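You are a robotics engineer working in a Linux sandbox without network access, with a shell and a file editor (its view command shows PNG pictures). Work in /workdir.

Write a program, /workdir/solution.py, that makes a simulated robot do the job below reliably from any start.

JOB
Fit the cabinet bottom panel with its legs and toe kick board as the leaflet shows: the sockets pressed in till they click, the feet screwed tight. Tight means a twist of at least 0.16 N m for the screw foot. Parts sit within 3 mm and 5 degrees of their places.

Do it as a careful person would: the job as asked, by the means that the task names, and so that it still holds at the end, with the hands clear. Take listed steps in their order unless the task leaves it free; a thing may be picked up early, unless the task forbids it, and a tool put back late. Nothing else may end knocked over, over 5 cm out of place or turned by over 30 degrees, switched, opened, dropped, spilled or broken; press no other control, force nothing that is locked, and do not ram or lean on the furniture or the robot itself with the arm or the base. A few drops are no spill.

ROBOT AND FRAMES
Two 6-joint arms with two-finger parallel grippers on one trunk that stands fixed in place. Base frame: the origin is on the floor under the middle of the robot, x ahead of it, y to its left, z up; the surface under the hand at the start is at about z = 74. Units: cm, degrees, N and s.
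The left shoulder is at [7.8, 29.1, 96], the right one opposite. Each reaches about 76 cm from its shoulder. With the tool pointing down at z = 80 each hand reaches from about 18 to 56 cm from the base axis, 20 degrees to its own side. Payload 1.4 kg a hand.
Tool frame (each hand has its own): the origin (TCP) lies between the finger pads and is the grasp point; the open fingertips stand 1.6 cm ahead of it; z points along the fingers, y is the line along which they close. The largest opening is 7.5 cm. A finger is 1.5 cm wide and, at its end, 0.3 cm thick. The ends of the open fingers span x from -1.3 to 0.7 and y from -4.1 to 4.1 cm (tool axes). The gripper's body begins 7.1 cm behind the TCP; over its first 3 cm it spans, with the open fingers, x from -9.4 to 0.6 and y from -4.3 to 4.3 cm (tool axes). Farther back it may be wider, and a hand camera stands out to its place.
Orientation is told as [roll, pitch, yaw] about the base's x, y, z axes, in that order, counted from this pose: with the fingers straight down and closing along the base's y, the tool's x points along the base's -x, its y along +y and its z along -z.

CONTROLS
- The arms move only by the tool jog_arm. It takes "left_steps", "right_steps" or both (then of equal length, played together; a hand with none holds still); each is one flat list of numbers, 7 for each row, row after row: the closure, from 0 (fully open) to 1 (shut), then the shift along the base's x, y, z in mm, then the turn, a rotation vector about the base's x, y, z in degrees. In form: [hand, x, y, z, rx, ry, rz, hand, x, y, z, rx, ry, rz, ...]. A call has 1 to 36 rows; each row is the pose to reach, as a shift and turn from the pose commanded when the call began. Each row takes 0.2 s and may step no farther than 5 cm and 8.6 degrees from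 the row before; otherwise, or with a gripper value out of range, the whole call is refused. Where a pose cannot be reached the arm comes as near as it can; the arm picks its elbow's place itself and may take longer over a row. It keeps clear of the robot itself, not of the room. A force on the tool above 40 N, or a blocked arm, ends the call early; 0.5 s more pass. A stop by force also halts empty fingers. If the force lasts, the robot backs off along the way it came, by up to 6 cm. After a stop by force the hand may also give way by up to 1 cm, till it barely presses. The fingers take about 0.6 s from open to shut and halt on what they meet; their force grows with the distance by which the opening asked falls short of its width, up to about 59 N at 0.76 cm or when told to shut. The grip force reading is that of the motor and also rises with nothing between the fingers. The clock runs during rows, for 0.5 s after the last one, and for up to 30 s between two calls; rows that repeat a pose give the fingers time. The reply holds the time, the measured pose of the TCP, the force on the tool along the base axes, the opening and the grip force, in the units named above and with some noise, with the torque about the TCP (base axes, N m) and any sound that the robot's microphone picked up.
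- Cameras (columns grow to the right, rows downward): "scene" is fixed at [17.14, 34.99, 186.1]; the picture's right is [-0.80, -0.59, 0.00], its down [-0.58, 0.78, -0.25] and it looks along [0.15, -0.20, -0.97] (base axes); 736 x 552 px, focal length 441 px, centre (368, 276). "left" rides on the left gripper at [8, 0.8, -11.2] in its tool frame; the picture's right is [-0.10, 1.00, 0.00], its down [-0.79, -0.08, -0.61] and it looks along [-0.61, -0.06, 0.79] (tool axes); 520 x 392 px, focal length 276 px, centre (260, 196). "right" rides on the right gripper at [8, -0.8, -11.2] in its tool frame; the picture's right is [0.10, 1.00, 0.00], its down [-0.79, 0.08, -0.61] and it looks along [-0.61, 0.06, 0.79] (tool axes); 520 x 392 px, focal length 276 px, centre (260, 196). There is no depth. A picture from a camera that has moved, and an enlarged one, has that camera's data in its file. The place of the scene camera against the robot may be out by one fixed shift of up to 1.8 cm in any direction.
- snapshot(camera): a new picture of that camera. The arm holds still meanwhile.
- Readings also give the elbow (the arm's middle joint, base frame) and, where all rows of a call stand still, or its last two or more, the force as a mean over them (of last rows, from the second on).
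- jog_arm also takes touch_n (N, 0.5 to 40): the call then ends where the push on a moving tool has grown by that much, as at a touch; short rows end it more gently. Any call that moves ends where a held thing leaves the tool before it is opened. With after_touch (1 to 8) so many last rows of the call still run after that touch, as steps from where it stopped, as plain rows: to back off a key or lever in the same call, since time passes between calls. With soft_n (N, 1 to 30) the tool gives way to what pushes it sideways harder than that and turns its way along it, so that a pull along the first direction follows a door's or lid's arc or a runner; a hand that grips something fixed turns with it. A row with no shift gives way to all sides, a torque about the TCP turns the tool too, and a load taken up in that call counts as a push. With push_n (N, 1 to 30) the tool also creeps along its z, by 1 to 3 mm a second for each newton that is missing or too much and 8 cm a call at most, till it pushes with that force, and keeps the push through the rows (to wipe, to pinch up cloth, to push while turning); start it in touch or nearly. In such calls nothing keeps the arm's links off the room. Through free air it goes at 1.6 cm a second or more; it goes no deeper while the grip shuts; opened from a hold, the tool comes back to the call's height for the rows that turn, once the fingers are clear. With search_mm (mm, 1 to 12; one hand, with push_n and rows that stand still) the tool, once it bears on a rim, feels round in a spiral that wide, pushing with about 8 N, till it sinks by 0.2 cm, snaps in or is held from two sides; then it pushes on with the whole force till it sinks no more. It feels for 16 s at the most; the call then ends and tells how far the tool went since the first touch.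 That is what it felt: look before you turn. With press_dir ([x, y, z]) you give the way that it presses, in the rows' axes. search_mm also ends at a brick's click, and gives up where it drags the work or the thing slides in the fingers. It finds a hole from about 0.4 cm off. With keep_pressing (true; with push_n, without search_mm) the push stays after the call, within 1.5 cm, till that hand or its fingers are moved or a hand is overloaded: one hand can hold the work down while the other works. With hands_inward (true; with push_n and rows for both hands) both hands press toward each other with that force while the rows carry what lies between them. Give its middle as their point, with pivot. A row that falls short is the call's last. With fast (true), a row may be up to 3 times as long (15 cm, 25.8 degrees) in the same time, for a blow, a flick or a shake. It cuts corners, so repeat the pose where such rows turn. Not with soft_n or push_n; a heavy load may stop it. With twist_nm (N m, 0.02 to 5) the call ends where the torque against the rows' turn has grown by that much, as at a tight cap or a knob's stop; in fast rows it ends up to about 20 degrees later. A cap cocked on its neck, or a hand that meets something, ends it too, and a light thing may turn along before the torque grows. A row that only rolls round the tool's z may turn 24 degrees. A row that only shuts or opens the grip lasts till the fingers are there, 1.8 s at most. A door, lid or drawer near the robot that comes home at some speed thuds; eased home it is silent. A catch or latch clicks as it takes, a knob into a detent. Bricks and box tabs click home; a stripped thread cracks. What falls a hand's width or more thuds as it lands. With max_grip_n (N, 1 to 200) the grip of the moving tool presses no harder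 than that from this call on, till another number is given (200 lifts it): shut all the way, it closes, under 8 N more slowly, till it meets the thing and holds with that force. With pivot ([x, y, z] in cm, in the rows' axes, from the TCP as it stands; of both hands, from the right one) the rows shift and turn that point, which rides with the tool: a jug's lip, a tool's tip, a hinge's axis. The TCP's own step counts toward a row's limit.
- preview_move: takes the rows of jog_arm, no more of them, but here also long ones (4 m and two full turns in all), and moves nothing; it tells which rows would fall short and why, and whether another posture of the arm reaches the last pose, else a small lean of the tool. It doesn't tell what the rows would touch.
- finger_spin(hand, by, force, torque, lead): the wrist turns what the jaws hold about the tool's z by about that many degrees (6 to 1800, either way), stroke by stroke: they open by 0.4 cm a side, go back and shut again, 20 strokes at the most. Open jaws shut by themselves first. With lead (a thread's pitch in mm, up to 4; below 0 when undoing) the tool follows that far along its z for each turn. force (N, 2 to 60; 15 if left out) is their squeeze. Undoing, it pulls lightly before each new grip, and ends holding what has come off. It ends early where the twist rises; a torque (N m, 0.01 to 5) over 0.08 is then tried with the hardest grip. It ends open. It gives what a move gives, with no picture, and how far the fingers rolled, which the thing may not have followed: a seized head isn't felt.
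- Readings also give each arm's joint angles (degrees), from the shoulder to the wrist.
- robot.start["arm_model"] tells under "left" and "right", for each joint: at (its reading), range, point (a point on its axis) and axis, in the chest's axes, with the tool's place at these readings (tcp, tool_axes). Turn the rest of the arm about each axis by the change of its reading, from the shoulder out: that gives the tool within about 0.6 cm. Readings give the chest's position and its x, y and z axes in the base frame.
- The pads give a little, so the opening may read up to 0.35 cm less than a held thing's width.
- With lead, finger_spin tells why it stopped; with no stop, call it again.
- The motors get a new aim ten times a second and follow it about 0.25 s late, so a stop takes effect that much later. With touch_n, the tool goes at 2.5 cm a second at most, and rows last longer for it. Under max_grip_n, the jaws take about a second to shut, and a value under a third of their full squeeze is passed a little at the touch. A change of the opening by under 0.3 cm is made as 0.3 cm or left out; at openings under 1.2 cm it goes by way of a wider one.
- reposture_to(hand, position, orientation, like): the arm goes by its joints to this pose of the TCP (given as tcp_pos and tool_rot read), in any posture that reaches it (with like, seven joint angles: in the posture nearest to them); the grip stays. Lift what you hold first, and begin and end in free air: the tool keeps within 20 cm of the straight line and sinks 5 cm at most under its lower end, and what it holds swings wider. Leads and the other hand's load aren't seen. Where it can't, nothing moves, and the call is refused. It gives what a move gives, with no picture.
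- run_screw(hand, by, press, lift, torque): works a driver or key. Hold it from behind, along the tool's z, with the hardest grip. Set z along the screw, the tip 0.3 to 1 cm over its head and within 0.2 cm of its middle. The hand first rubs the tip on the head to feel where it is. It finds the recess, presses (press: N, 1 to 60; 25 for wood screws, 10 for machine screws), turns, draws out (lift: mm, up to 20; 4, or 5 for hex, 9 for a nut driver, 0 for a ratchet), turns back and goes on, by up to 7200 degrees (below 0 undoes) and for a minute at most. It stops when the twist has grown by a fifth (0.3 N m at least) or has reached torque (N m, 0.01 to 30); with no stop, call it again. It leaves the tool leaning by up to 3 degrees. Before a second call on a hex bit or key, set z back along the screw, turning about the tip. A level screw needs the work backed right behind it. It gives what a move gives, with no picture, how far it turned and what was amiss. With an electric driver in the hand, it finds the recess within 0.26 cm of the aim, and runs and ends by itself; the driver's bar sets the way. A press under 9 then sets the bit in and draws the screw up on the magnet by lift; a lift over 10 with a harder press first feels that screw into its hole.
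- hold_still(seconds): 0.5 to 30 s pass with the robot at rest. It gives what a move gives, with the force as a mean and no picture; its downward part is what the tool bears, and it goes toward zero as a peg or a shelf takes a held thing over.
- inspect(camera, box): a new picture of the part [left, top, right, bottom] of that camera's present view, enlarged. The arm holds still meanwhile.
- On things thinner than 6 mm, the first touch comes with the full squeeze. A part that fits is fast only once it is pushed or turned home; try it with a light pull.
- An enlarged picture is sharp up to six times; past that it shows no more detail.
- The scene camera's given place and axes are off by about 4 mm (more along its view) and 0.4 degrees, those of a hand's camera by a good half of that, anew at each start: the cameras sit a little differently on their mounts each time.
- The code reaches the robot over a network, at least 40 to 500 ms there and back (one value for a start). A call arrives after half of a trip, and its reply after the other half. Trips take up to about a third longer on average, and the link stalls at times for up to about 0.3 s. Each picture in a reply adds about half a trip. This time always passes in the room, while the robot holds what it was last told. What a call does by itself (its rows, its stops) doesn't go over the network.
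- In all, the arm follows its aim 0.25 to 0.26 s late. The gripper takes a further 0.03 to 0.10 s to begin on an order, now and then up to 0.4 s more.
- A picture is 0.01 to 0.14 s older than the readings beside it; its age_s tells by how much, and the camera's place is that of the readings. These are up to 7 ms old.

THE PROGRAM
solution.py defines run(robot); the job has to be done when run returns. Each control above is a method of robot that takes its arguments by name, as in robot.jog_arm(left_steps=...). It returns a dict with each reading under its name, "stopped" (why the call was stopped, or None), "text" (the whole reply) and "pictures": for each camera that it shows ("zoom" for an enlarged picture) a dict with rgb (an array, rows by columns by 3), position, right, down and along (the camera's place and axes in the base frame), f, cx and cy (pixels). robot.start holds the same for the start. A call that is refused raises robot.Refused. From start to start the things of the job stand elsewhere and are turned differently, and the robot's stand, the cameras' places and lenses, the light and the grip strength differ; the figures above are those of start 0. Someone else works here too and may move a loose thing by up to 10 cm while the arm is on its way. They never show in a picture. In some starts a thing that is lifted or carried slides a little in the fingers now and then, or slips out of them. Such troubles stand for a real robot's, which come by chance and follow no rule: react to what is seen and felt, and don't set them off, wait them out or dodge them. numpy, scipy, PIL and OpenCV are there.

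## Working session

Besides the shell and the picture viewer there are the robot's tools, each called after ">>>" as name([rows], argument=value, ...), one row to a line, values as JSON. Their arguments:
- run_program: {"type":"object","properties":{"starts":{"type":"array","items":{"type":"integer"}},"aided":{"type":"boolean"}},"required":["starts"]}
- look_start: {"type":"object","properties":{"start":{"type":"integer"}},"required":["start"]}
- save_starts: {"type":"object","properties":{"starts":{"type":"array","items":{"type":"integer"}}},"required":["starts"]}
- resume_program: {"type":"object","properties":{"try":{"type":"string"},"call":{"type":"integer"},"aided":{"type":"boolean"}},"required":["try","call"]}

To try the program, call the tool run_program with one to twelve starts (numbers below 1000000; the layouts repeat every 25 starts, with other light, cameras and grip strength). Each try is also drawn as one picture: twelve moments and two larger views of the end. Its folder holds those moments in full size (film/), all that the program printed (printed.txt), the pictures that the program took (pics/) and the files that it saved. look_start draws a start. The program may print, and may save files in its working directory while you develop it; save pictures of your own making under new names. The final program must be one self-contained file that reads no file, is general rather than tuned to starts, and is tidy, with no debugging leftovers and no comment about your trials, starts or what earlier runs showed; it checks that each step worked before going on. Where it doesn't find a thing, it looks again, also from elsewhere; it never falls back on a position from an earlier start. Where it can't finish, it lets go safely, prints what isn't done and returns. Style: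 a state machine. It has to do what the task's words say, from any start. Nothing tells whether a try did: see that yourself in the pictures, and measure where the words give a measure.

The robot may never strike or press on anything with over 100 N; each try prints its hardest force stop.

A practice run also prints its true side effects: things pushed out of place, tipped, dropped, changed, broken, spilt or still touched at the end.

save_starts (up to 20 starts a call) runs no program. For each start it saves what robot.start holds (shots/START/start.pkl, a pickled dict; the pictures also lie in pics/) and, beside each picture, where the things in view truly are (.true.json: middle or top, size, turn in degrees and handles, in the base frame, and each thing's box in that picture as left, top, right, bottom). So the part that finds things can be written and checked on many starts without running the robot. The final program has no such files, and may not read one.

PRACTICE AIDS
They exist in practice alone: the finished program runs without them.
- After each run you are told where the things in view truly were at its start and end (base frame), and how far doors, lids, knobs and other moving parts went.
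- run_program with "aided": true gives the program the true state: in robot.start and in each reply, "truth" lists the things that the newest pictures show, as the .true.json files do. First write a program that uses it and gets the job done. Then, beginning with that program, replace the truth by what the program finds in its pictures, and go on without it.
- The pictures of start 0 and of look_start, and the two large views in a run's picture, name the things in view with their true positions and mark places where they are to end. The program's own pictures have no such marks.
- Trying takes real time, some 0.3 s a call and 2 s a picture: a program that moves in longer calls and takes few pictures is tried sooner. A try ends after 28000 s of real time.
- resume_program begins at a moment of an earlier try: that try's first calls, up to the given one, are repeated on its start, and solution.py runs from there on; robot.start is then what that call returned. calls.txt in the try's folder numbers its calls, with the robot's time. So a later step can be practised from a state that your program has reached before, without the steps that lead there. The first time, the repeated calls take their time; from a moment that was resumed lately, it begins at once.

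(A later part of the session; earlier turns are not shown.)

```bash
cd /workdir; cat src/50_plan.py src/60_survey.py
```

```text
# ---------------------------------------------------------------- planning

Move = namedtuple('Move', 'arm hold grip target final cost')
Obstacles = namedtuple('Obstacles', 'supports others')
BACK_OFF = 6.0
LIFT = 2.8
REGRIP_COST = 4.0
MOST_LEAD = 11.5                                        # the robot takes an arm that lags more for blocked


def hand_points(width):
    """Centres and radii of balls that cover the hand, in the tool frame."""
    balls = []
    for z, back, thick in [(1.5, -0.6, 0.3), (0.6, -1.3, 0.45), (-0.5, -2.1, 0.65), (-1.5, -2.9, 0.9),
                           (-2.6, -4.0, 1.3), (-3.6, -5.4, 1.8), (-4.6, -7.4, 2.2), (-5.6, -9.4, 2.5)]:
        for x, side, out in itertools.product(np.linspace(0.6, back, int((0.6 - back) / 1.4) + 2), (1, -1), (0, thick)):
            balls.append([x, side * (width / 2 + out), z, 0.4 * (z < -3)])
    balls += [[x, y, -7.6, 1.5] for x in np.linspace(-8.4, -0.4, 5) for y in np.linspace(-3.4, 3.4, 4)]
    balls += [[-4.4, 0, z, 3.6] for z in (-11, -14, -17)] + [[-8.5, 0, -9.8, 2], [8.4, 0, -12.1, 2.6]]
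    balls += [[x, 0, -12.1, 1.2] for x in (0, 1.7, 3.4, 5.1)]
    balls = np.array(balls)
    return balls[:, :3], balls[:, 3]


def arm_points(side, joints):
    """Centres and radii of balls that cover the wrist and forearm."""
    swing, lift = np.radians(-side * joints[..., :1]), np.radians(joints[..., 1:2])
    fore = lift + np.radians(joints[..., 2:3])
    pitch = fore + np.radians(joints[..., 3:4])
    ahead = np.concatenate([np.cos(swing), np.sin(swing), 0 * swing], -1)

    def way(angle):
        return np.sin(angle) * ahead + np.cos(angle) * UP

    elbow = shoulder(side) + 2 * ahead + 26.4 * way(lift)
    bend = elbow + 24.5 * way(fore) + 6 * way(fore - np.pi / 2)
    motor = bend + 7.4 * way(pitch) + 6 * way(pitch - np.pi / 2)
    return np.stack([motor, bend, 0.75 * bend + 0.25 * elbow, (bend + elbow) / 2], -2), np.full(4, 4.8)


def clearance(points, radii, things, table=False):
    """The least gap, up to 3 cm, between each set of balls and the things."""
    flat, sizes = points.reshape(-1, 3), np.broadcast_to(radii, points.shape[:-1]).ravel()
    gaps = np.minimum(flat[:, 2] - TABLE_Z - sizes, 3.0) if table else np.full(len(flat), 3.0)
    low, high = (flat - sizes[:, None]).min(0) - 3, (flat + sizes[:, None]).max(0) + 3
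    for shape, frame in things:
        corners = apply(frame, shape.corners)
        if (corners.min(0) < high).all() and (corners.max(0) > low).all():
            local = apply(inv(frame), flat)
            near = np.flatnonzero((abs(local - shape.middle) - shape.size / 2).max(1) - sizes < 3)
            for solid in shape.solids:
                gap = (local[near] @ solid.normals.T - solid.offsets).max(1) - sizes[near]
                gaps[near] = np.minimum(gaps[near], gap)
    return gaps.reshape(points.shape[:-1]).min(-1)


def robot_points(side, tools, width):
    """The balls of hand and arm for each tool pose."""
    hand, hand_radii = hand_points(width)
    arm, arm_radii = arm_points(side, joints_for(side, tools))
    return np.concatenate([apply(tools, hand), arm], -2), np.r_[hand_radii, arm_radii]


def backed_off(tools, share=1.0):
    return pose(share * UP) @ tools @ pose([0, 0, -share * BACK_OFF])


def grip_at(hold, headings, tilts):
    """Tool poses in the part's frame."""
    axes = tool_axes(headings, tilts)
    pad = np.array([hold.pad[0], 0, hold.pad[1]])
    drop = -(axes[:, 2] @ (np.array([[0.6, 0, 1.6], [-0.6, 0, 1.5]]) - pad).T).min(1)
    return pose(np.maximum(hold.height, hold.floor + drop)[:, None] * UP + [hold.along, hold.across, 0] - axes @ pad, axes)


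def grips_of(part, arms, thorough):
    """The ways to take a part: the holds, and the tool poses in its frame.  thorough: also those for tight spots."""
    kind = part.kind
    level = np.degrees(np.arctan2(part.frame[2, 1], part.frame[2, 0])) if 10 < lean_of(part.frame) < 170 else 0
    choices = [(hold, 1) for hold in kind.holds] + [(hold, 0.5) for hold in FALLEN_HOLDS if part.fallen]
    solids = [(shape, np.eye(4)) for shape in ([BOARD, BRACKETS] if kind is BOARDS else [kind.shape])]
    if thorough:
        choices += [(hold._replace(cost=hold.cost + 2.2 - play, play=play), 0.5)
                    for hold in kind.holds + kind.spare_holds for play in (1.5, 0.8)]
    holds, grips = [], []
    for hold, step in choices:
        headings = hold.headings or level + np.arange(0, 360, 15 * step)
        tools = grip_at(hold, *(grid.ravel() for grid in np.meshgrid(headings, np.arange(-180, 180, 7.5 * step))))
        useful = np.isfinite([posture_costs(arm, part.frame @ tools, LIFT, part.fallen) for arm in arms]).any(0)
        tools = tools[useful | ((step == 1 or hold.across > 0) & (tools[:, 2, 2] < 0.8))]
        points, radii = hand_points(hold.width + 0.3)
        if len(tools):
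            tools = tools[clearance(apply(tools, points), radii, solids) > 0.05]
        holds, grips = holds + [hold] * len(tools), [*grips, *tools]
    return holds, np.array(grips)


def posture_costs(arm, tools, rise, sideways=False):
    """How awkward it is to work at each tool pose; infinite where the arm can't.  sideways: one finger may lie over the other."""
    costs = np.full(len(tools), np.inf)
    lowest = apply(tools, [[0, 2, 1.5], [0, -2, 1.5], [-9.4, 0, -4.7], [10, 0, -11]])[..., 2].min(-1)
    able = (tools[:, 2, 2] < -0.25) & (sideways | (abs(tools[:, 2, 1]) < 0.65)) & (lowest > TABLE_Z)
    able[able] = joint_margin(arm.joints_near(tools[able])) > 4
    tools = tools[able]
    joints = np.array([arm.joints_near(at) for at in (tools, shifted(tools, rise * UP), backed_off(tools))])
    margin, stretch = joint_margin(joints).min(0), ramp(joints[..., 2].min(0), 65, 30)
    tilt = np.degrees(np.arccos(-tools[:, 2, 2].clip(-1, 1)))
    outward = np.degrees(np.arcsin(-tools[:, 2, 0].clip(-1, 1)))
    costs[able] = np.where(margin > 4, (tilt / 50) ** 2 + 3 * ramp(tilt, 52, 75) + 3 * ramp(margin, 22, 4) ** 2
                           + stretch ** 2 + 4 * tools[:, 2, 1] ** 2 + 0.5 * ramp(outward, 15, -15), np.inf)
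    return costs


def crowding_costs(arm, tools, holds, rise, obstacles):
    """What it costs to come so near to other things at each tool pose; infinite where the hand would hit them."""
    costs = np.zeros(len(tools))
    for hold in set(holds):
        mine = np.array([other == hold for other in holds])
        opened = np.stack([backed_off(tools[mine], share) for share in (0, 0.15, 0.4, 0.7, 1)], 1)
        shut = np.stack([shifted(tools[mine], share * rise * UP) for share in (0.5, 1)], 1)
        (wide, radii), (narrow, _) = robot_points(arm.side, opened, hold.width + hold.play), robot_points(arm.side, shut, hold.width)
        points = np.concatenate([wide, narrow], 1)
        under = clearance(points, radii, obstacles.supports, table=True).min(1)
        beside = clearance(points, radii, obstacles.others).min(1)
        costs[mine] = np.where((under > 0.05) & (beside > 0.15), 3 * ramp(beside, 1.6, 0.15) ** 2 + 2 * ramp(under, 0.35, 0.05), np.inf)
    return costs


def overrun(arm, tool, force):
    """By how much (cm) the aim runs too far ahead of the tool under this force, or too near to the robot's stand."""
    joints = arm.joints_near(tool)
    here, ahead = (linkage(arm.side, joints + lead)[0] for lead in (0, arm.lead(joints, force, tool[:3, 3])))
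    return max(norm((ahead - here)[:3, 3]) - MOST_LEAD, 1.5 - 2 * clearance(*robot_points(arm.side, ahead, 4), [(STAND, np.eye(4))]))


def firm_way(arm, tool, force):
    """The way to press down with this force: slanted just so far as it takes to keep the aim in bounds."""
    for slant in (0, 0.07, 0.14, 0.21, 0.28):
        ways = np.c_[circle(slant, sides=12), np.full(12, -1)]
        overruns = [overrun(arm, tool, force * way) for way in ways]
        if min(overruns) < 0:
            break
    debug('  firm', force, slant, ways[np.argmin(overruns)], '%.1f' % min(overruns))
    return ways[np.argmin(overruns)]


def cheapest_carries(costs, seats, regrip, direct):
    """The best run of up to four carries (grip, from, to) from place 0 to one of the places 1 to seats, and its cost."""
    reached, runs, best = np.r_[0, np.full(costs.shape[1] - 1, np.inf)], {0: []}, (None, np.inf)
    for count in range(4 if len(costs) else 0):
        taking = reached + costs
        putting = taking.min(1)[:, None] + costs
        grips, reached = putting.argmin(0), putting.min(0)
        sources = taking.argmin(1)[grips]
        runs = {place: runs[sources[place]] + [(grips[place], sources[place], place)] for place in np.flatnonzero(np.isfinite(reached))}
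        seat = 1 + reached[1:seats + 1].argmin()
        if reached[seat] < best[1] and (direct or count):
            best = runs[seat], reached[seat]
        reached[:seats + 1] = np.inf
        reached += regrip
    return best


def choose_move(arms, part, seats, stops, obstacles, direct=True, slides=None, held=None):
    """The next carry of a part: to one of its seats, or to a stop from which another grip gets it further.

    direct: whether it may go to a seat at once.  slides: for a thorough search, the poses to which it can be
    dragged.  held: the Move whose grip already holds it.
    """
    holds, grips = grips_of(part, arms, slides is not None)
    if held:
        holds, grips = holds + [held.hold], np.r_[grips, [held.grip]]
    stops = [*stops, *(slides or [])]
    places = np.array([part.frame, *seats, *stops])
    rises, weights = np.array([(LIFT, 1)] + [(part.kind.rise, 1.5)] * len(seats) + [(LIFT, 0.6)] * len(stops)).T
    extra = np.array([hold.cost / 2 for hold in holds])
    costs = np.array([[weight * posture_costs(arm, place @ grips, rise) + extra for arm in arms]
                      for place, rise, weight in zip(places, rises, weights)])
    if part.fallen:
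        costs[0] = [posture_costs(arm, part.frame @ grips, LIFT, sideways=True) + extra for arm in arms]
        costs[0, :, [hold not in FALLEN_HOLDS for hold in holds]] = np.inf
        costs[1:len(seats) + 1, :, [hold.across > 0 for hold in holds]] = np.inf
    for side in (-1, 1) if part.kind.sweep else ():
        costs[1] += [2 * posture_costs(arm, places[1] @ pose([side * part.kind.sweep, 0, 0]) @ grips, rises[1]) for arm in arms]
    costs[1:len(places) - len(slides or []), :, [hold.pad == PAST_TIPS for hold in holds]] = np.inf
    for tool in part.shunned:
        costs[0] += 4 * (norm((part.frame @ grips)[:, :3, :3] - tool[:3, :3]).sum(1) < 0.9)
    if held:
        costs[0] = np.inf
        costs[0, arms.index(held.arm), -1] = 0
    costs = costs.reshape(len(places), -1).T
    checked = np.isinf(costs)
    checked[:, 0] |= bool(held)
    for attempt in range(120):
        rows = np.flatnonzero(np.isfinite(costs).sum(1) > 1)
        carries, total = cheapest_carries(costs[rows], len(seats), REGRIP_COST * (1 + part.set_downs / 2), direct)
        if not carries:
            break
        if all(checked[rows[row], ends].all() for row, *ends in carries):
            row, _, place = carries[0]
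            owner, grip = divmod(rows[row], len(grips))
            return Move(arms[owner], holds[grip], grips[grip], places[place], place <= len(seats), total)
        for _, *ends in carries:
            rows = np.argsort(np.where(checked[:, ends].all(1), np.inf, costs[:, ends].sum(1)))[:24 + 6 * attempt]
            for place, (owner, arm) in itertools.product(ends, enumerate(arms)):
                mine = rows[~checked[rows, place] & (rows // len(grips) == owner)]
                grip = mine % len(grips)
                costs[mine, place] += crowding_costs(arm, places[place] @ grips[grip], [holds[k] for k in grip], rises[place], obstacles)
                if part.kind.snap and 0 < place <= len(seats):
                    costs[mine, place] += [max(0.4 + 0.7 * overrun(arm, tool, -part.kind.snap * UP), 0) for tool in places[place] @ grips[grip]]
                checked[mine, place] = True
                rows = rows[np.isfinite(costs[rows, place])]
    return None


def choose_stroke(arms, seat, obstacles):
    """The arm, and the tool poses round a foot (clockwise, 7.5 degrees apart) that turn it farthest in one stroke."""
    headings, best = np.arange(360, -360, -7.5), (-np.inf, None, None)
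    for arm, tilt in itertools.product(arms, (0, 8, 16, 24, 32, 45)):
        grips = grip_at(FEET.holds[0], headings, np.full(len(headings), tilt))
        costs = posture_costs(arm, seat @ grips, 1.5)
        able = np.flatnonzero(costs < 3.2)
        costs[able] += crowding_costs(arm, seat @ grips[able], FEET.holds[:1] * len(able), 1.5, obstacles) / 3
        for run in np.split(np.arange(len(costs)), np.flatnonzero(~(costs < 4))):
            merit = len(run) * (1 - abs(tilt - 16) / 100)
            if len(run) > 5 and merit > best[0]:
                best = merit, arm, grips[run[1:]]
    return best[1:]


def route(arm, tool, obstacles, load=None):
    """Joint readings that take the tool to a pose over whatever is in the way; load: points that ride with it."""
    start, end = arm.joints, arm.joints_at(tool)
    share = np.linspace(0, 1, 31)[:, None]
    bump = np.sin(np.pi / 2 * ramp(np.minimum(share, 1 - share), 0, 0.3))
    width, best = max(arm.width, FULL_OPENING * (1 - arm.closure)), None
    for ahead, rise in itertools.product((0, 4, 8, -4), (0, 3, 6, 10, 14, 19)):
        wait = 0.25 * ramp(rise + abs(ahead), 0, 9)
        plain = np.array([linkage(arm.side, joints)[0] for joints in start + ramp(share, wait, 1 - wait) * (end - start)])
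        heights = plain[:, 2, 3:]
        detour = bump * (ahead * np.eye(3)[0] + np.maximum(heights[[0, -1]].max() + rise - 3 - heights, rise / 3) * UP * (rise > 0))
        path = unstretched(joints_for(arm.side, shifted(plain, detour)), JOINT_LOW[2] + 13 * bump)
        path = np.clip(path, JOINT_LOW + 3 * bump - 2, JOINT_HIGH - 3 * bump + 2)
        tools = np.array([true_tool(arm.side, joints, arm.errors) for joints in path])
        points, radii = robot_points(arm.side, tools, width)
        if load is not None:
            points, radii = np.concatenate([points, apply(tools, load)], 1), np.r_[radii, np.zeros(len(load))]
        gaps = clearance(points, radii, obstacles.supports + obstacles.others, table=True)
        wanted = np.min([gaps[k] - 0.1 + 0.25 * norm(points - points[k]).max(1) for k in (0, -1)] + [np.full(len(path), 2.5)], 0)
        short = np.maximum(wanted - gaps, 0).max() + (abs(np.diff(path, axis=0)).max() > 40)
        if best is None or short < best[0] - 0.1:
            best = short, path
        if short < 0.2:
            break
    if best[0] > 0.3: debug('   route short %.1f' % best[0], arm.name, start, end, load is not None, why_short(arm, best[1], width, load, obstacles))
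    return list(best[1][1:-1]) + [end]


def travel(arm, tool, obstacles, load=None):
    """Takes the tool to a pose in free air: briskly when empty, gently with a load."""
    arm.follow(route(arm, tool, obstacles, load), *((7.0, 14.0) if load is None else (4.0, 7.5)))
    if arm.lagging or not arm.aim_known:
        debug('resync', arm.name, arm.aim_known, arm.aim - arm.joints)
        arm.reposture(arm.aim)
        if arm.lagging:
            raise Setback(f'the {arm.name} arm is held back')


# ---------------------------------------------------------------- finding things

ON_TABLE, LYING = [1, 1, 0.15, 0.5, 0.5, 8], [1, 1, 0.2, 4, 4, 8]


def upright(frame, height):
    return pose([*frame[:2, 3], height], rot_about('z', yaw_of(frame)))


def best_match(view, shape, frames, reach, hidden):
    """The best fitting of several poses, slid to where it fits, and its score."""
    matches = [match(view, shape, frame, reach, hidden) for frame in frames]
    best = int(np.argmax([score for score, _ in matches]))
    return slid(view, shape, frames[best], matches[best][1]), matches[best][0]


def turned(shape, frame, angles):
    """The pose turned about the upright through the shape's middle."""
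    middle = pose(apply(frame, shape.middle))
    return [middle @ turn('z', angle) @ inv(middle) @ frame for angle in angles]


def fit_fallen(view, frame, hidden):
    """The board near a pose in which it lies or leans on something."""
    for reach in (1.6, 0.6):
        found = fit(view, BOARD, frame, [2, 2, 1.2, 8, 8, 8], hidden, reach)
        frame = found.frame
    return found._replace(frame=shifted(frame, max(TABLE_Z - apply(frame, BOARD.corners)[:, 2].min(), 0) * UP))


def white_in(view, panel):
    """The colour of the panel's face."""
    points = np.array(list(itertools.product(np.arange(-7, 7), np.arange(-10, 10), [0])))
    points = apply(panel, points)
    pixels = view.project(points[view.shows(points, 2)])
    pixels = pixels[sample(view.hidden, pixels) == 0]
    return np.array([np.percentile(sample(view.rgb[..., c], pixels), 60) for c in range(3)])


class SceneCamera:
    """The fixed camera; the panel tells its height and what is white."""

    def __init__(self, robot):
        self.robot, self.correction, self.white, self.wide = robot, np.eye(4), None, None

    def look(self):
        self.wide = View(self.robot.snapshot(camera='scene')['pictures']['scene'], self.white, self.correction)
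        return self.wide

    def zoom(self, point, span):
        """An enlarged picture about span (cm) high round a point."""
        box = self.wide.box(point, span)
        return View(self.robot.inspect(camera='scene', box=box)['pictures']['zoom'], self.white, self.correction)

    def find_panel(self):
        """The panel's pose, or None."""
        view = self.look()
        grid = np.stack(np.meshgrid(np.arange(10, 85, 0.5), np.arange(-60, 60, 0.5), [PANEL_Z], indexing='ij'), -1)[:, :, 0]
        blue = sample(view.rgb[..., 2], view.project(grid))
        contrast = cv2.blur(blue, (60, 44)) - cv2.blur(blue, (72, 56))
        panel = pose(grid[np.unravel_index(contrast.argmax(), contrast.shape)])
        self.white = white_in(view, panel)
        view = self.zoom(panel[:3, 3], 48)
        panel, _ = best_match(view, PANEL, turned(PANEL, panel, range(-20, 21, 4)), 3, view.hidden)
        found = max((fit(view, PANEL, frame, [2, 2, 1.5, 0.4, 0.4, 5], reach=1.0) for frame in turned(PANEL, panel, (0, 180))),
                    key=lambda result: result.support)
        if found.support < 0.5:
            return None
        middle = found.frame[:3, 3]
        self.correction = shifted(self.correction, (middle - view.eye) * (PANEL_Z - middle[2]) / (middle - view.eye)[2])
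        return upright(pose(view.lift(view.project(middle), PANEL_Z), found.frame[:3, :3]), PANEL_Z)


def camera_in_tool(side):
    along, right = np.array([-0.61, -0.06 * side, 0.79]), np.array([-0.1 * side, 1, 0])
    return pose([8, 0.8 * side, -11.2], Rotation.from_matrix(np.array([right, np.cross(along, right), along]).T).as_matrix())


def viewpoints(arm, point, distances, obstacles, lowest):
    """Free tool poses from which the hand's camera looks at a point, just past the fingertips."""
    heading, tilt, roll, distance = np.array(list(itertools.product(range(-180, 180, 15), range(-15, 70, 10), (-20, 0, 20), distances))).T
    axes = tool_axes(heading, tilt) @ rot_about('x', roll)
    camera = camera_in_tool(arm.side)
    tools = pose(point - (axes @ (camera[:3, 3] + distance[:, None] * (camera[:3, :3] @ unit(np.array([0, -0.25, 1]))))[..., None])[..., 0], axes)
    tools = tools[(tools[:, 2, 3] > lowest) & (joint_margin(arm.joints_near(tools)) > 15)]
    if len(tools):
        tools = tools[clearance(*robot_points(arm.side, tools, FULL_OPENING), obstacles.supports + obstacles.others, table=True) > 2.9]
    return tools


def calibration_poses(arm, panel, obstacles, count=6):
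    """Views of the panel that tell the most about the arm's errors, in an order that keeps the way short."""
    tools = viewpoints(arm, panel[:3, 3], (26, 33, 41, 50), obstacles, TABLE_Z + 15)
    tools = tools[::len(tools) // 250 + 1]
    if len(tools) < count:
        return tools
    joints, slopes = arm.joints_near(tools), []
    for tool, angles in zip(tools, joints):
        turning = jacobian(arm.side, angles, panel[:3, 3]).T * np.c_[[np.radians(100) / 0.06] * 3 + [1 / 0.12] * 3]
        shifting = np.r_[np.eye(3) / 0.06, np.zeros((3, 3))]
        blur = max(norm(apply(tool, camera_in_tool(arm.side)[:3, 3]) - panel[:3, 3]) / 33, 1) ** 2
        slopes.append(np.c_[turning, turning * weight_torques(arm.side, angles), shifting] * ERROR_SPREAD[:15] / blur)
    known, chosen = np.eye(15), []
    for _ in range(count):
        chosen.append(max(set(range(len(tools))) - set(chosen), key=lambda k: np.linalg.slogdet(known + slopes[k].T @ slopes[k])[1]))
        known = known + slopes[chosen[-1]].T @ slopes[chosen[-1]]
    order = min(itertools.permutations(chosen), key=lambda order: abs(np.diff([arm.joints, *joints[list(order)]], axis=0)).max(1).sum())
    return tools[list(order)]


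def sight_panel(view, panel):
    """The panel as an arm with unknown errors sees it; the fit begins from several places."""
    guess, _ = best_match(view, PANEL, turned(PANEL, panel, range(-6, 7, 3)), 4, view.hidden)
    fits = []
    for start in [guess] + [shifted(panel, [x, y, 0]) for y in (0, -2.5, 2.5, -5, 5) for x in (-1.5, 1.5)]:
        fits.append(fit(view, PANEL, start, [2, 2, 1.5, 3, 3, 4], reach=1.6))
        if fits[-1].support > 0.8:
            break
    return fit(view, PANEL, max(fits, key=lambda result: result.support).frame, [2, 2, 1.5, 3, 3, 4], reach=1.0)


def calibrate(arm, panel, obstacles):
    """Fits the arm's errors and its camera's mount to several views of the panel and of its own fingertips."""
    sightings, mounts = [], []

    def misses(errors):
        parts = [(errors - ERROR_MEAN) / ERROR_SPREAD]
        for joints, seen, weight in sightings:
            frame = true_tool(arm.side, joints, errors) @ nudged(np.eye(4), errors[18:]) @ arm.mount @ seen
            parts.append(weight @ step_between(panel, frame))
        return np.concatenate(parts)

    for tool in calibration_poses(arm, panel, obstacles):
        travel(arm, tool, obstacles)
        view, tool = arm.look(), arm.tool
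        if not sightings:
            arm.white = view.white = white_in(view, panel)
        found = sight_panel(view, panel)
        roots = cv2.dilate(view.paint(np.zeros_like(view.hidden), gripper_body(arm.width), tool), np.ones((13, 13), np.uint8))
        tips = fit(view, fingertips(arm.width), tool, [0.3, 0.3, 0.3, 0.2, 0.2, 0.2], roots, 0.5, tool[:3, :3])
        debug('cal', arm.name, arm.joints, step_between(panel, found.frame), '%.2f %.2f' % (found.support, tips.support), step_between(np.eye(4), inv(tips.frame) @ tool))
        if found.support > 0.66:
            spread = np.linalg.inv(found.information + 1e-3 * np.eye(6)) + np.diag([0.04] * 3 + [0.1] * 3) ** 2
            correction = tool @ nudged(np.eye(4), arm.errors[18:]) @ arm.mount
            sightings.append((arm.joints, inv(correction) @ found.frame, np.linalg.cholesky(np.linalg.inv(spread)).T))
        if tips.support > 0.75:
            mounts.append(step_between(np.eye(4), inv(tips.frame) @ tool @ nudged(np.eye(4), arm.errors[18:]) @ arm.mount))
            arm.mount = nudged(np.eye(4), np.median(mounts, 0))
        arm.errors = least_squares(misses, arm.errors, x_scale=ERROR_SPREAD, loss='soft_l1', f_scale=2, max_nfev=8).x
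    debug('errors', arm.errors, np.median(mounts, 0), misses(arm.errors)[24:].reshape(-1, 6))
    return len(sightings) >= 4
```

```bash
cd /workdir; cat src/65_world.py
```

```text
# ---------------------------------------------------------------- what lies on the table

CELL = 0.4


class Part:
    """A thing that has been found."""

    def __init__(self, kind, frame, sunk=False):
        self.kind, self.frame, self.sunk = kind, frame, sunk
        self.examined, self.read_from, self.cover, self.out_of_sight = False, [], 0.0, False
        self.handy, self.seated, self.confirmed = False, False, False
        self.set_downs, self.failures, self.shunned = 0, 0, []

    @property
    def shape(self):
        return self.kind.sunk if self.sunk else self.kind.shape

    @property
    def middle(self):
        return apply(self.frame, self.kind.shape.middle)

    @property
    def fallen(self):
        return self.kind is BOARDS and lean_of(self.frame) > 8

    @property
    def face_down(self):
        return self.kind is BOARDS and self.frame[2, 1] < -0.5

    @property
    def needs_stop(self):
        """A leg's tenon can only be read while it stands where a camera gets near; a fallen board is stood up first."""
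        return self.fallen or (self.kind is LEGS and (lean_of(self.frame) > 20 or self.out_of_sight))

    @property
    def things(self):
        return [(shape, self.frame) for shape in ([BOARD, BRACKETS, PINS] if self.kind is BOARDS else [self.shape])]


def flipped(frame, axis):
    """The board's pose after half a turn about one of its middle lines."""
    return frame @ pose(BOARD.middle) @ turn(axis, 180) @ pose(-BOARD.middle)


def seen_share(view, shape, frame, hidden):
    points = apply(frame, shape.points[::3])
    points = points[view.shows(points, 1) & ((points - view.eye) @ view.frame[:3, 2] > 5)]
    return (sample(hidden, view.project(points)) == 0).sum() / len(shape.points[::3])


def shows_there(found, kind):
    """Whether a fit has found the thing; the board's colour differs little from that of a holder in shade."""
    return found.support > 0.35 and found.score > (0.15 if kind is BOARDS and found.support > 0.55 else 0.4)


class World:
    """The panel, the loose parts round it and those fitted to it."""

    def __init__(self, panel):
        self.panel, self.loose, self.fitted, self.missed, self.lumps, self.racks = panel, [], {}, [], [], []
        self.fixtures = [(STAND, np.eye(4)), (UNSEEN, panel)]
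        self.grid = np.stack(np.meshgrid(np.arange(-32, 48, CELL), np.arange(-76, 76, CELL), [-1.8], indexing='ij'), -1)[:, :, 0]
        self.grid = self.grid + panel[:3, 3]
        self.table = np.ones(self.grid.shape[:2], np.uint8)

    def place_panel(self, frame):
        """The fitted parts go where the panel goes."""
        frame = upright(frame, PANEL_Z)
        for part in self.fitted.values():
            part.frame = frame @ inv(self.panel) @ part.frame
        self.panel = frame

    def parts(self, kind):
        return [part for part in self.loose if part.kind is kind]

    def may_have_fallen(self, kind):
        return kind is BOARDS and any(part.kind is BOARDS for part in self.missed)

    def missing(self, kind):
        return kind.count - sum(part.kind is kind for part in [*self.loose, *self.fitted.values()])

    def supports(self):
        return [(SLAB, self.panel)] + [thing for kind in HOLDERS for part in self.parts(kind) for thing in part.things]

    def things(self, but=None):
        return [thing for part in [*self.loose, *self.fitted.values()] if part is not but and part.kind.holds
                for thing in part.things]

    def obstacles(self, but=None):
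        """What the hand keeps clear of; a standing board gets more room, as it topples at a touch."""
        boards = [(BOARD_ROOM, part.frame) for part in self.parts(BOARDS) if part is not but and not part.fallen]
        return Obstacles(self.supports(), self.fixtures + self.racks + boards + self.things(but))

    def hiding(self, view, shape, frame, but=None, more=()):
        """The pixels in which other things hide this one or can be taken for it."""
        points = apply(frame, shape.points[::7])
        reach = norm(points - view.eye) - 0.6
        leaflet = [thing for thing in self.fixtures if thing[0] is LEAFLET]
        things = [(other, at) for other, at in self.things(but) + self.supports() if other is not shape or but is None]
        hidden = view.mask([(other, at) for other, at in [*things, *leaflet, *more]
                            if (other.colour == shape.colour and other is not SLAB)
                            or other.blocks(apply(inv(at), view.eye), apply(inv(at), points), reach).any()])
        if shape.colour in ('black', 'grey'):
            margin = np.ones((2 * int(0.6 * view.pixels_per_cm(frame[:3, 3])) + 1,) * 2, np.uint8)
            hidden |= view.mask(leaflet) > cv2.dilate(view.paint(np.zeros_like(hidden), shape, frame), margin)
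        return hidden

    def evidence(self, views, shape, frame, but=None, more=()):
        """How well the views show the shape at this pose, and how much of it they could show."""
        scores, weights = [0], [1e-3]
        for view in views:
            if seen_share(view, shape, frame, view.hidden) > 0.25:
                hidden = self.hiding(view, shape, frame, but, more)
                scores.append(match(view, shape, frame, 0.7, hidden)[0])
                weights.append(ramp(seen_share(view, shape, frame, hidden), 0.25, 0.9) * ramp(view.pixels_per_cm(frame[:3, 3]), 0, 7))
        return np.average(scores, weights=weights), sum(weights)

    def plan(self, views, colour, height, things=()):
        """For each cell of the table, the colour that the views show at a height over it, and whether any does."""
        grid, total, count = self.grid + height * UP, 0, 0
        for view in views:
            pixels = view.project(grid)
            seen = view.shows(grid, 2) & (sample(view.mask(things), pixels) == 0) & ((grid - view.eye) @ view.frame[:3, 2] > 5)
            total, count = total + seen * sample(view.colour(colour), pixels), count + seen
        return (total / (count + 0.1)).astype(np.float32), (count > 0).astype(np.float32)

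    def find_table(self, views):
        """The rectangle that is mostly wood and reaches equally far to both sides of the panel."""
        wood, seen = self.plan(views, 'wood', 0)
        gain = np.where(norm(self.grid - self.panel[:3, 3]) < 18, 0.5, seen * (wood - 0.6))
        right, left = np.split(np.percentile(gain[35:130], 60, 0), 2)
        half = max(np.cumsum(left + right[::-1]).argmax() - 2, 50)
        columns = slice(len(right) - half, len(right) + half)
        sums = np.cumsum(np.median(gain[:, columns], 1))
        self.table[:] = 0
        self.table[sums[:len(sums) // 2].argmin() + 3:, columns] = 1

    def find_leaflet(self, view):
        """The leaflet leans behind the panel; it takes the place of the room that was kept clear so far."""
        guess = self.panel @ pose([25, 0, -0.9], rot_about('y', 31))
        guess, _ = best_match(view, LEAFLET, turned(LEAFLET, guess, range(-16, 17, 4)), 10, view.hidden)
        found = max((fit(view, LEAFLET, frame, [2, 2, 0.1, 0.2, 0.3, 4], reach=1.5) for back in (0, 1.5, 3)
                     for frame in turned(LEAFLET, shifted(guess, [back, 0, 0]), (-6, 0, 6))), key=lambda result: result.support)
        self.fixtures = [(STAND, np.eye(4)), (LEAFLET, found.frame)]
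        return found

    def candidates(self, views, kind, flat=False):
        """The places where a thing of this kind may lie, with its heading if it is a long one; the likeliest first."""
        large, size = kind.shape.size.max() > 10, kind.shape.size[[0, 2, 1] if flat else [0, 1, 2]]
        things = [thing for thing in self.things() + self.supports() if thing[0].colour == kind.shape.colour
                  or (thing[0] is BOARD and not large)] + self.fixtures[1:]
        colour, seen = self.plan(views, kind.shape.colour, min(size[2], 6) * (1 if large else 0.6), things)
        headings, scores = range(0, 180, 4) if large else [0], []
        for heading in headings:
            outline = rectangle(*size[:2]) if large else circle(2.0)
            corners = (outline @ rot_about('z', heading)[:2, :2].T / CELL)[:, ::-1]
            half = int(abs(corners).max()) + 6
            inside = cv2.fillConvexPoly(np.zeros((2 * half + 1,) * 2, np.float32), np.int32((corners + half) * 16), 1, shift=4)
            around = cv2.dilate(inside, np.ones((11, 11), np.uint8)) - inside
            inner, outer = (cv2.filter2D(colour, -1, kernel) / (0.8 * cv2.filter2D(seen, -1, kernel) + 0.2 * kernel.sum())
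                            for kernel in (inside, around))
            scores.append(inner - 0.6 * outer)
        score, heading = np.max(scores, 0) * self.table, np.argmax(scores, 0)
        peaks = np.argwhere((score == cv2.dilate(score, np.ones((9, 9), np.uint8))) & (score > 0.15))
        return [(self.grid[tuple(at)], headings[heading[tuple(at)]]) for at in sorted(peaks, key=lambda at: -score[tuple(at)])]

    def rests(self, kind, place, heading):
        """The ways in which a thing may rest at a place: each a list of poses, and whether it is sunk in a holder."""
        if kind.shape.size.max() > 10:
            for lean in (0, 90, 63, -63, 35, -35) if self.may_have_fallen(kind) else (0,):
                yield [kind.shape.resting(axes, place) for axes in rot_about('z', heading + np.arange(-6, 7, 2)) @ rot_about('x', lean)], False
            return
        under = [(shape, abs(apply(inv(frame), place))[:2] - shape.size[:2] / 2) for shape, frame in self.supports()]
        heights = {1.8 for _, gap in under if gap.max() < 1} | ({0} if all(gap.max() > -2 for _, gap in under) else set())
        for axis, lean in kind.leans:
            headings = np.arange(0, 360 if lean % 180 else kind.period or 1, 15)
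            levels = [(height, False) for height in heights]
            if lean == 0 and kind.sunk and any(shape is not SLAB and gap.max() < 0 for shape, gap in under):
                levels.insert(0, (1.8 - kind.depth, True))
            for height, sunk in levels:
                yield [kind.shape.resting(axes, place + height * UP) for axes in rot_about('z', headings) @ rot_about(axis, lean)], sunk

    def identify(self, views, kind, place, heading=0, but=None):
        """The thing of this kind near a place, and how sure that is."""
        best = None, 0
        for frames, sunk in self.rests(kind, place, heading):
            shape = kind.sunk if sunk else kind.shape
            shares = [seen_share(view, shape, frames[0], view.hidden) for view in views]
            masks = {view: self.hiding(view, shape, frames[0], but) for view, share in zip(views, shares) if share > 0.25}
            for view in sorted(masks, key=lambda view: -seen_share(view, shape, frames[0], masks[view]) ** 3 * view.pixels_per_cm(place))[:2]:
                guess, score = best_match(view, shape, frames, 2.5, masks[view])
                if score > 0.3:
                    found = (fit_fallen(view, guess, masks[view]) if kind is BOARDS and lean_of(guess) > 8
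                             else fit(view, shape, guess, ON_TABLE, masks[view]))
                    score, weight = self.evidence(views, shape, found.frame, but)
                    sure = (0.7 * score + 0.3 * found.support) * ramp(weight, -1, 0.6) - 0.04 * (lean_of(found.frame) > 10)
                    if sure > best[1] + 0.02:
                        best = Part(kind, found.frame, sunk), sure
            if best[1] > 0.85:
                break
        return best

    def facing(self, views, board, former):
        """The board's pose with its brackets and pins where they show, else the nearest to a former one; and how plain that is."""
        fallen = self.may_have_fallen(BOARDS)
        frames = np.array([board.frame] + [flipped(board.frame, axis) for axis in ('zxy' if fallen else 'z')])
        scores = (frames * former)[:, :3, :3].sum((1, 2)) / 40
        for k, frame in enumerate(frames):
            for shape, covers in [(BRACKETS, [BOARD])] + [(PINS, [BOARD, BRACKETS])] * fallen:
                for solid in shape.solids:
                    score, weight = self.evidence(views, Shape(shape.colour, [solid]), frame, board, [(cover, frame) for cover in covers])
                    scores[k] += (score - 0.3) * weight
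        debug('facing', scores)
        return frames[scores.argmax()], np.ptp(np.sort(scores)[-2:])

    def update(self, views):
        """Forgets the loose things that the views show to be gone, and looks for all that are missing."""
        for part in list(self.loose):
            score, weight = self.evidence(views, part.shape, part.frame, part)
            if score < 0.3 and weight > 0.7:
                debug('gone', part.kind.name, part.middle, score, weight)
                self.loose.remove(part)
        for kinds in ([BOARDS], HOLDERS[:1], HOLDERS[1:], [CLIPS], [FEET], [SOCKETS, LEGS]):
            found = [self.identify(views, kind, *place) for kind in kinds if self.missing(kind) for flat in {False, self.may_have_fallen(kind)}
                     for place in self.candidates(views, kind, flat)[:2 * self.missing(kind) + 2 + 4 * (len(kinds) > 1 and bool(kind.holds))]]
            for part, sure in sorted(found, key=lambda result: -result[1]):
                if part: debug('   cand', part.kind.name, part.middle, '%.2f lean %.0f' % (sure, lean_of(part.frame)), part.sunk)
                if part and self.missing(part.kind):
                    self.admit(part, sure, views)

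    def admit(self, part, sure, views):
        """Takes up a newly seen thing; the more often one was missed at that place, the surer it has to be."""
        misses = [other for other in self.missed if other.kind is part.kind and norm(other.middle - part.middle) < 2]
        crowded = any(norm(part.middle - other.middle) < 2.8 for other in [*self.loose, *self.fitted.values()] if other.kind.holds)
        borne = self.on_table(part.middle + 1.5 * unit(self.panel[:3, 3] - part.middle)[None])
        if sure > min(0.5 + 0.1 * max(len(misses) - 1, 0), 0.8) and borne and not (crowded and part.kind.holds):
            part.confirmed, part.shunned = bool(misses), misses[-1].shunned if misses else []
            self.loose.append(part)
            if part.kind is BOARDS:
                part.frame = self.facing(views, part, [part, *(other for other in self.missed if other.kind is BOARDS)][-1].frame)[0]

    def seats(self, kind, station):
        """The poses in which a part sits right at a station."""
        x, y = STATIONS[station]
        place, headings = {'socket': ([x, y, -1], (90, -90)), 'leg': ([x, y, 1], range(0, 360, 90)),
                           'clip': ([x, y, 2.6], [180]), 'foot': ([x, y, 7], range(0, 360, 30)),
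                           'board': ([x - EYE_X - PIN_Y, 0, 0], [-90])}[kind.name]
        return self.panel @ pose(place, rot_about('z', headings))

    def on_table(self, points):
        cells = np.clip((points - self.grid[0, 0])[..., :2] / CELL, 0, np.array(self.table.shape) - 1).astype(int)
        return self.table[cells[..., 0], cells[..., 1]].all(-1)

    def free_places(self, part, sole, lasting, gap):
        """Level places near the middle for a part's sole, with a gap to all others; lasting: not on or behind the panel."""
        long = part.kind is BOARDS
        places = apply(self.panel, [[x, y, -1.8] for x in np.arange(-15.5, 8 if lasting else 21, 2.5) for y in np.arange(-45, 46, 2.5)])
        frames = pose(places[:, None], rot_about('z', np.arange(0, 180, 15) if long else [0])).reshape(-1, 4, 4)
        points = apply(frames, sole)
        level = (clearance(points + UP, 0, self.supports() + self.lumps) > 1.2) & self.on_table(points)
        for support, frame in self.supports():
            if long != (support is SLAB) and (long or not lasting):
                inside = (abs(apply(inv(frame) @ frames, sole / 2)[..., :2]) < (support.size[:2] / 2 - 0.5 if long else 6)).all((1, 2))
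                frames[inside, 2, 3] += 1.8
                level |= inside
        frames = frames[level & (clearance(points + UP, 0, self.lumps) > 0)]
        if not len(frames):
            return []
        body = np.concatenate([sole + height * UP for height in np.linspace(1, part.kind.shape.size[2], 3)])
        room = clearance(apply(frames, body), gap, self.obstacles(part).others + [(ASSEMBLY, self.panel)] * lasting)
        frames = frames[room > 0]
        costs, chosen = norm(frames[:, :2, 3] - self.panel[:2, 3] * [0.9, 0.6]) / 8 - room[room > 0], []
        while len(chosen) < (36 if long else 8) and np.isfinite(costs).any():
            chosen.append(frames[costs.argmin()])
            costs[norm(frames[:, :3, 3] - chosen[-1][:3, 3]) + 25 * norm(frames[:, :3, 0] - chosen[-1][:3, 0]) < (14 if long else 9)] = np.inf
        return chosen

    def stops(self, part, lasting=False, gap=2):
        """Poses in which a part can rest for a while; a fallen board may also be laid on its back."""
        shape, lean, lying = part.kind.shape, lean_of(part.frame), rot_about('x', 90)
        if part.kind is BOARDS:
            edge, headings = np.c_[np.linspace(-16, 16, 13), np.zeros((13, 2))], (0, 180)
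            ways = [(edge, [np.eye(3)])] + [(np.concatenate([edge + [0, y, 0] for y in (-4, 0, 4)]), [lying])] * bool(part.fallen)
        else:
            radius, headings = norm((shape.corners - shape.middle)[:, :2 if lean < 20 else 3]).max(), range(0, 360, 30)
            leans = [np.eye(3)] + [part.frame[:3, :3]] * bool(20 < lean < 150) + [lying] * bool(lean > 110)
            ways = [(np.c_[circle(radius, sides=8), np.zeros(8)], leans)]
        return [shape.resting(frame[:3, :3] @ rot_about('z', heading) @ axes, frame[:3, 3]) for sole, leans in ways
                for frame in self.free_places(part, sole, lasting, gap) for axes in leans for heading in headings]

    def slides(self, part):
        """Poses close by, with room all round, to which a part on the table can be dragged."""
        frames = np.array([shifted(part.frame, [*shift, 0]) for reach in (1.5, 2.5, 4) for shift in circle(reach, sides=12)])
        points = apply(frames, part.kind.shape.points[::3])
        free = clearance(points, 0, self.supports() + self.obstacles(part).others + self.lumps) > 0.8
        return [] if part.sunk else list(frames[free & self.on_table(points)])

    def best_move(self, arms, parts, seats, held=None, direct=True):
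        """The part that is best fitted next, and its next carry; None where there is no way."""
        for effort in range(3):
            moves = [(part, choose_move(arms, part, seats, self.stops(part) if effort else [], self.obstacles(part),
                                        direct and not part.needs_stop, self.slides(part) if effort > 1 else None, held))
                     for part in parts]
            best = min(((part, move) for part, move in moves if move), key=lambda pair: pair[1].cost, default=None)
            if best and best[1].cost < (REGRIP_COST + 3, 22, np.inf)[effort]:
                break
        return best

    def best_lift(self, arms, board, seats):
        """The like for a board that lies on its brackets.

        It rocks on them as the fingers shut, so it is taken to lie with one long edge raised: if possible, the top one.
        """
        best, pivot = (np.inf, board.frame, None), pose([0, 2.8, 4.8])
        for extra, frame in ((0, board.frame), (15, flipped(board.frame, 'y'))):
            rock = max(-66 - np.degrees(np.arctan2(frame[2, 1], frame[2, 2])), 0)
            board.frame = frame @ pivot @ turn('x', rock) @ inv(pivot)
            choice = rock < 32 and self.best_move(arms, [board], seats)
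            if choice and choice[1].cost + extra < best[0]:
                best = choice[1].cost + extra, board.frame, choice
        board.frame = best[1]
        return best[2]

    def aside(self, arms, part, obstacles, held=None):
        """A carry that takes a part to a handier place, or None."""
        for gap, slides in itertools.product((7, 4, 2) if part.kind is BOARDS else (2,), (None, [])):
            stops = [stop for stop in self.stops(part, True, gap) if norm(stop[:2, 3] - part.frame[:2, 3]) > 8]
            move = stops and choose_move(arms, part, stops, [], obstacles, slides=slides, held=held)
            if move:
                return move._replace(final=False)
        return None

    def endangered(self, arms, part):
        """Whether the legs, once they stand on the panel, will keep the hands from a part."""
        if part.kind is SOCKETS or apply(inv(self.panel), part.middle)[0] < 5:
            return False
        later = self.aside(arms, part, Obstacles(self.supports(), self.fixtures + [(ASSEMBLY, self.panel)]))
        if not later or later.cost <= 5:
            return not later
        now = self.aside(arms, part, Obstacles(self.supports(), self.fixtures))
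        return bool(now) and later.cost > now.cost + 1
```

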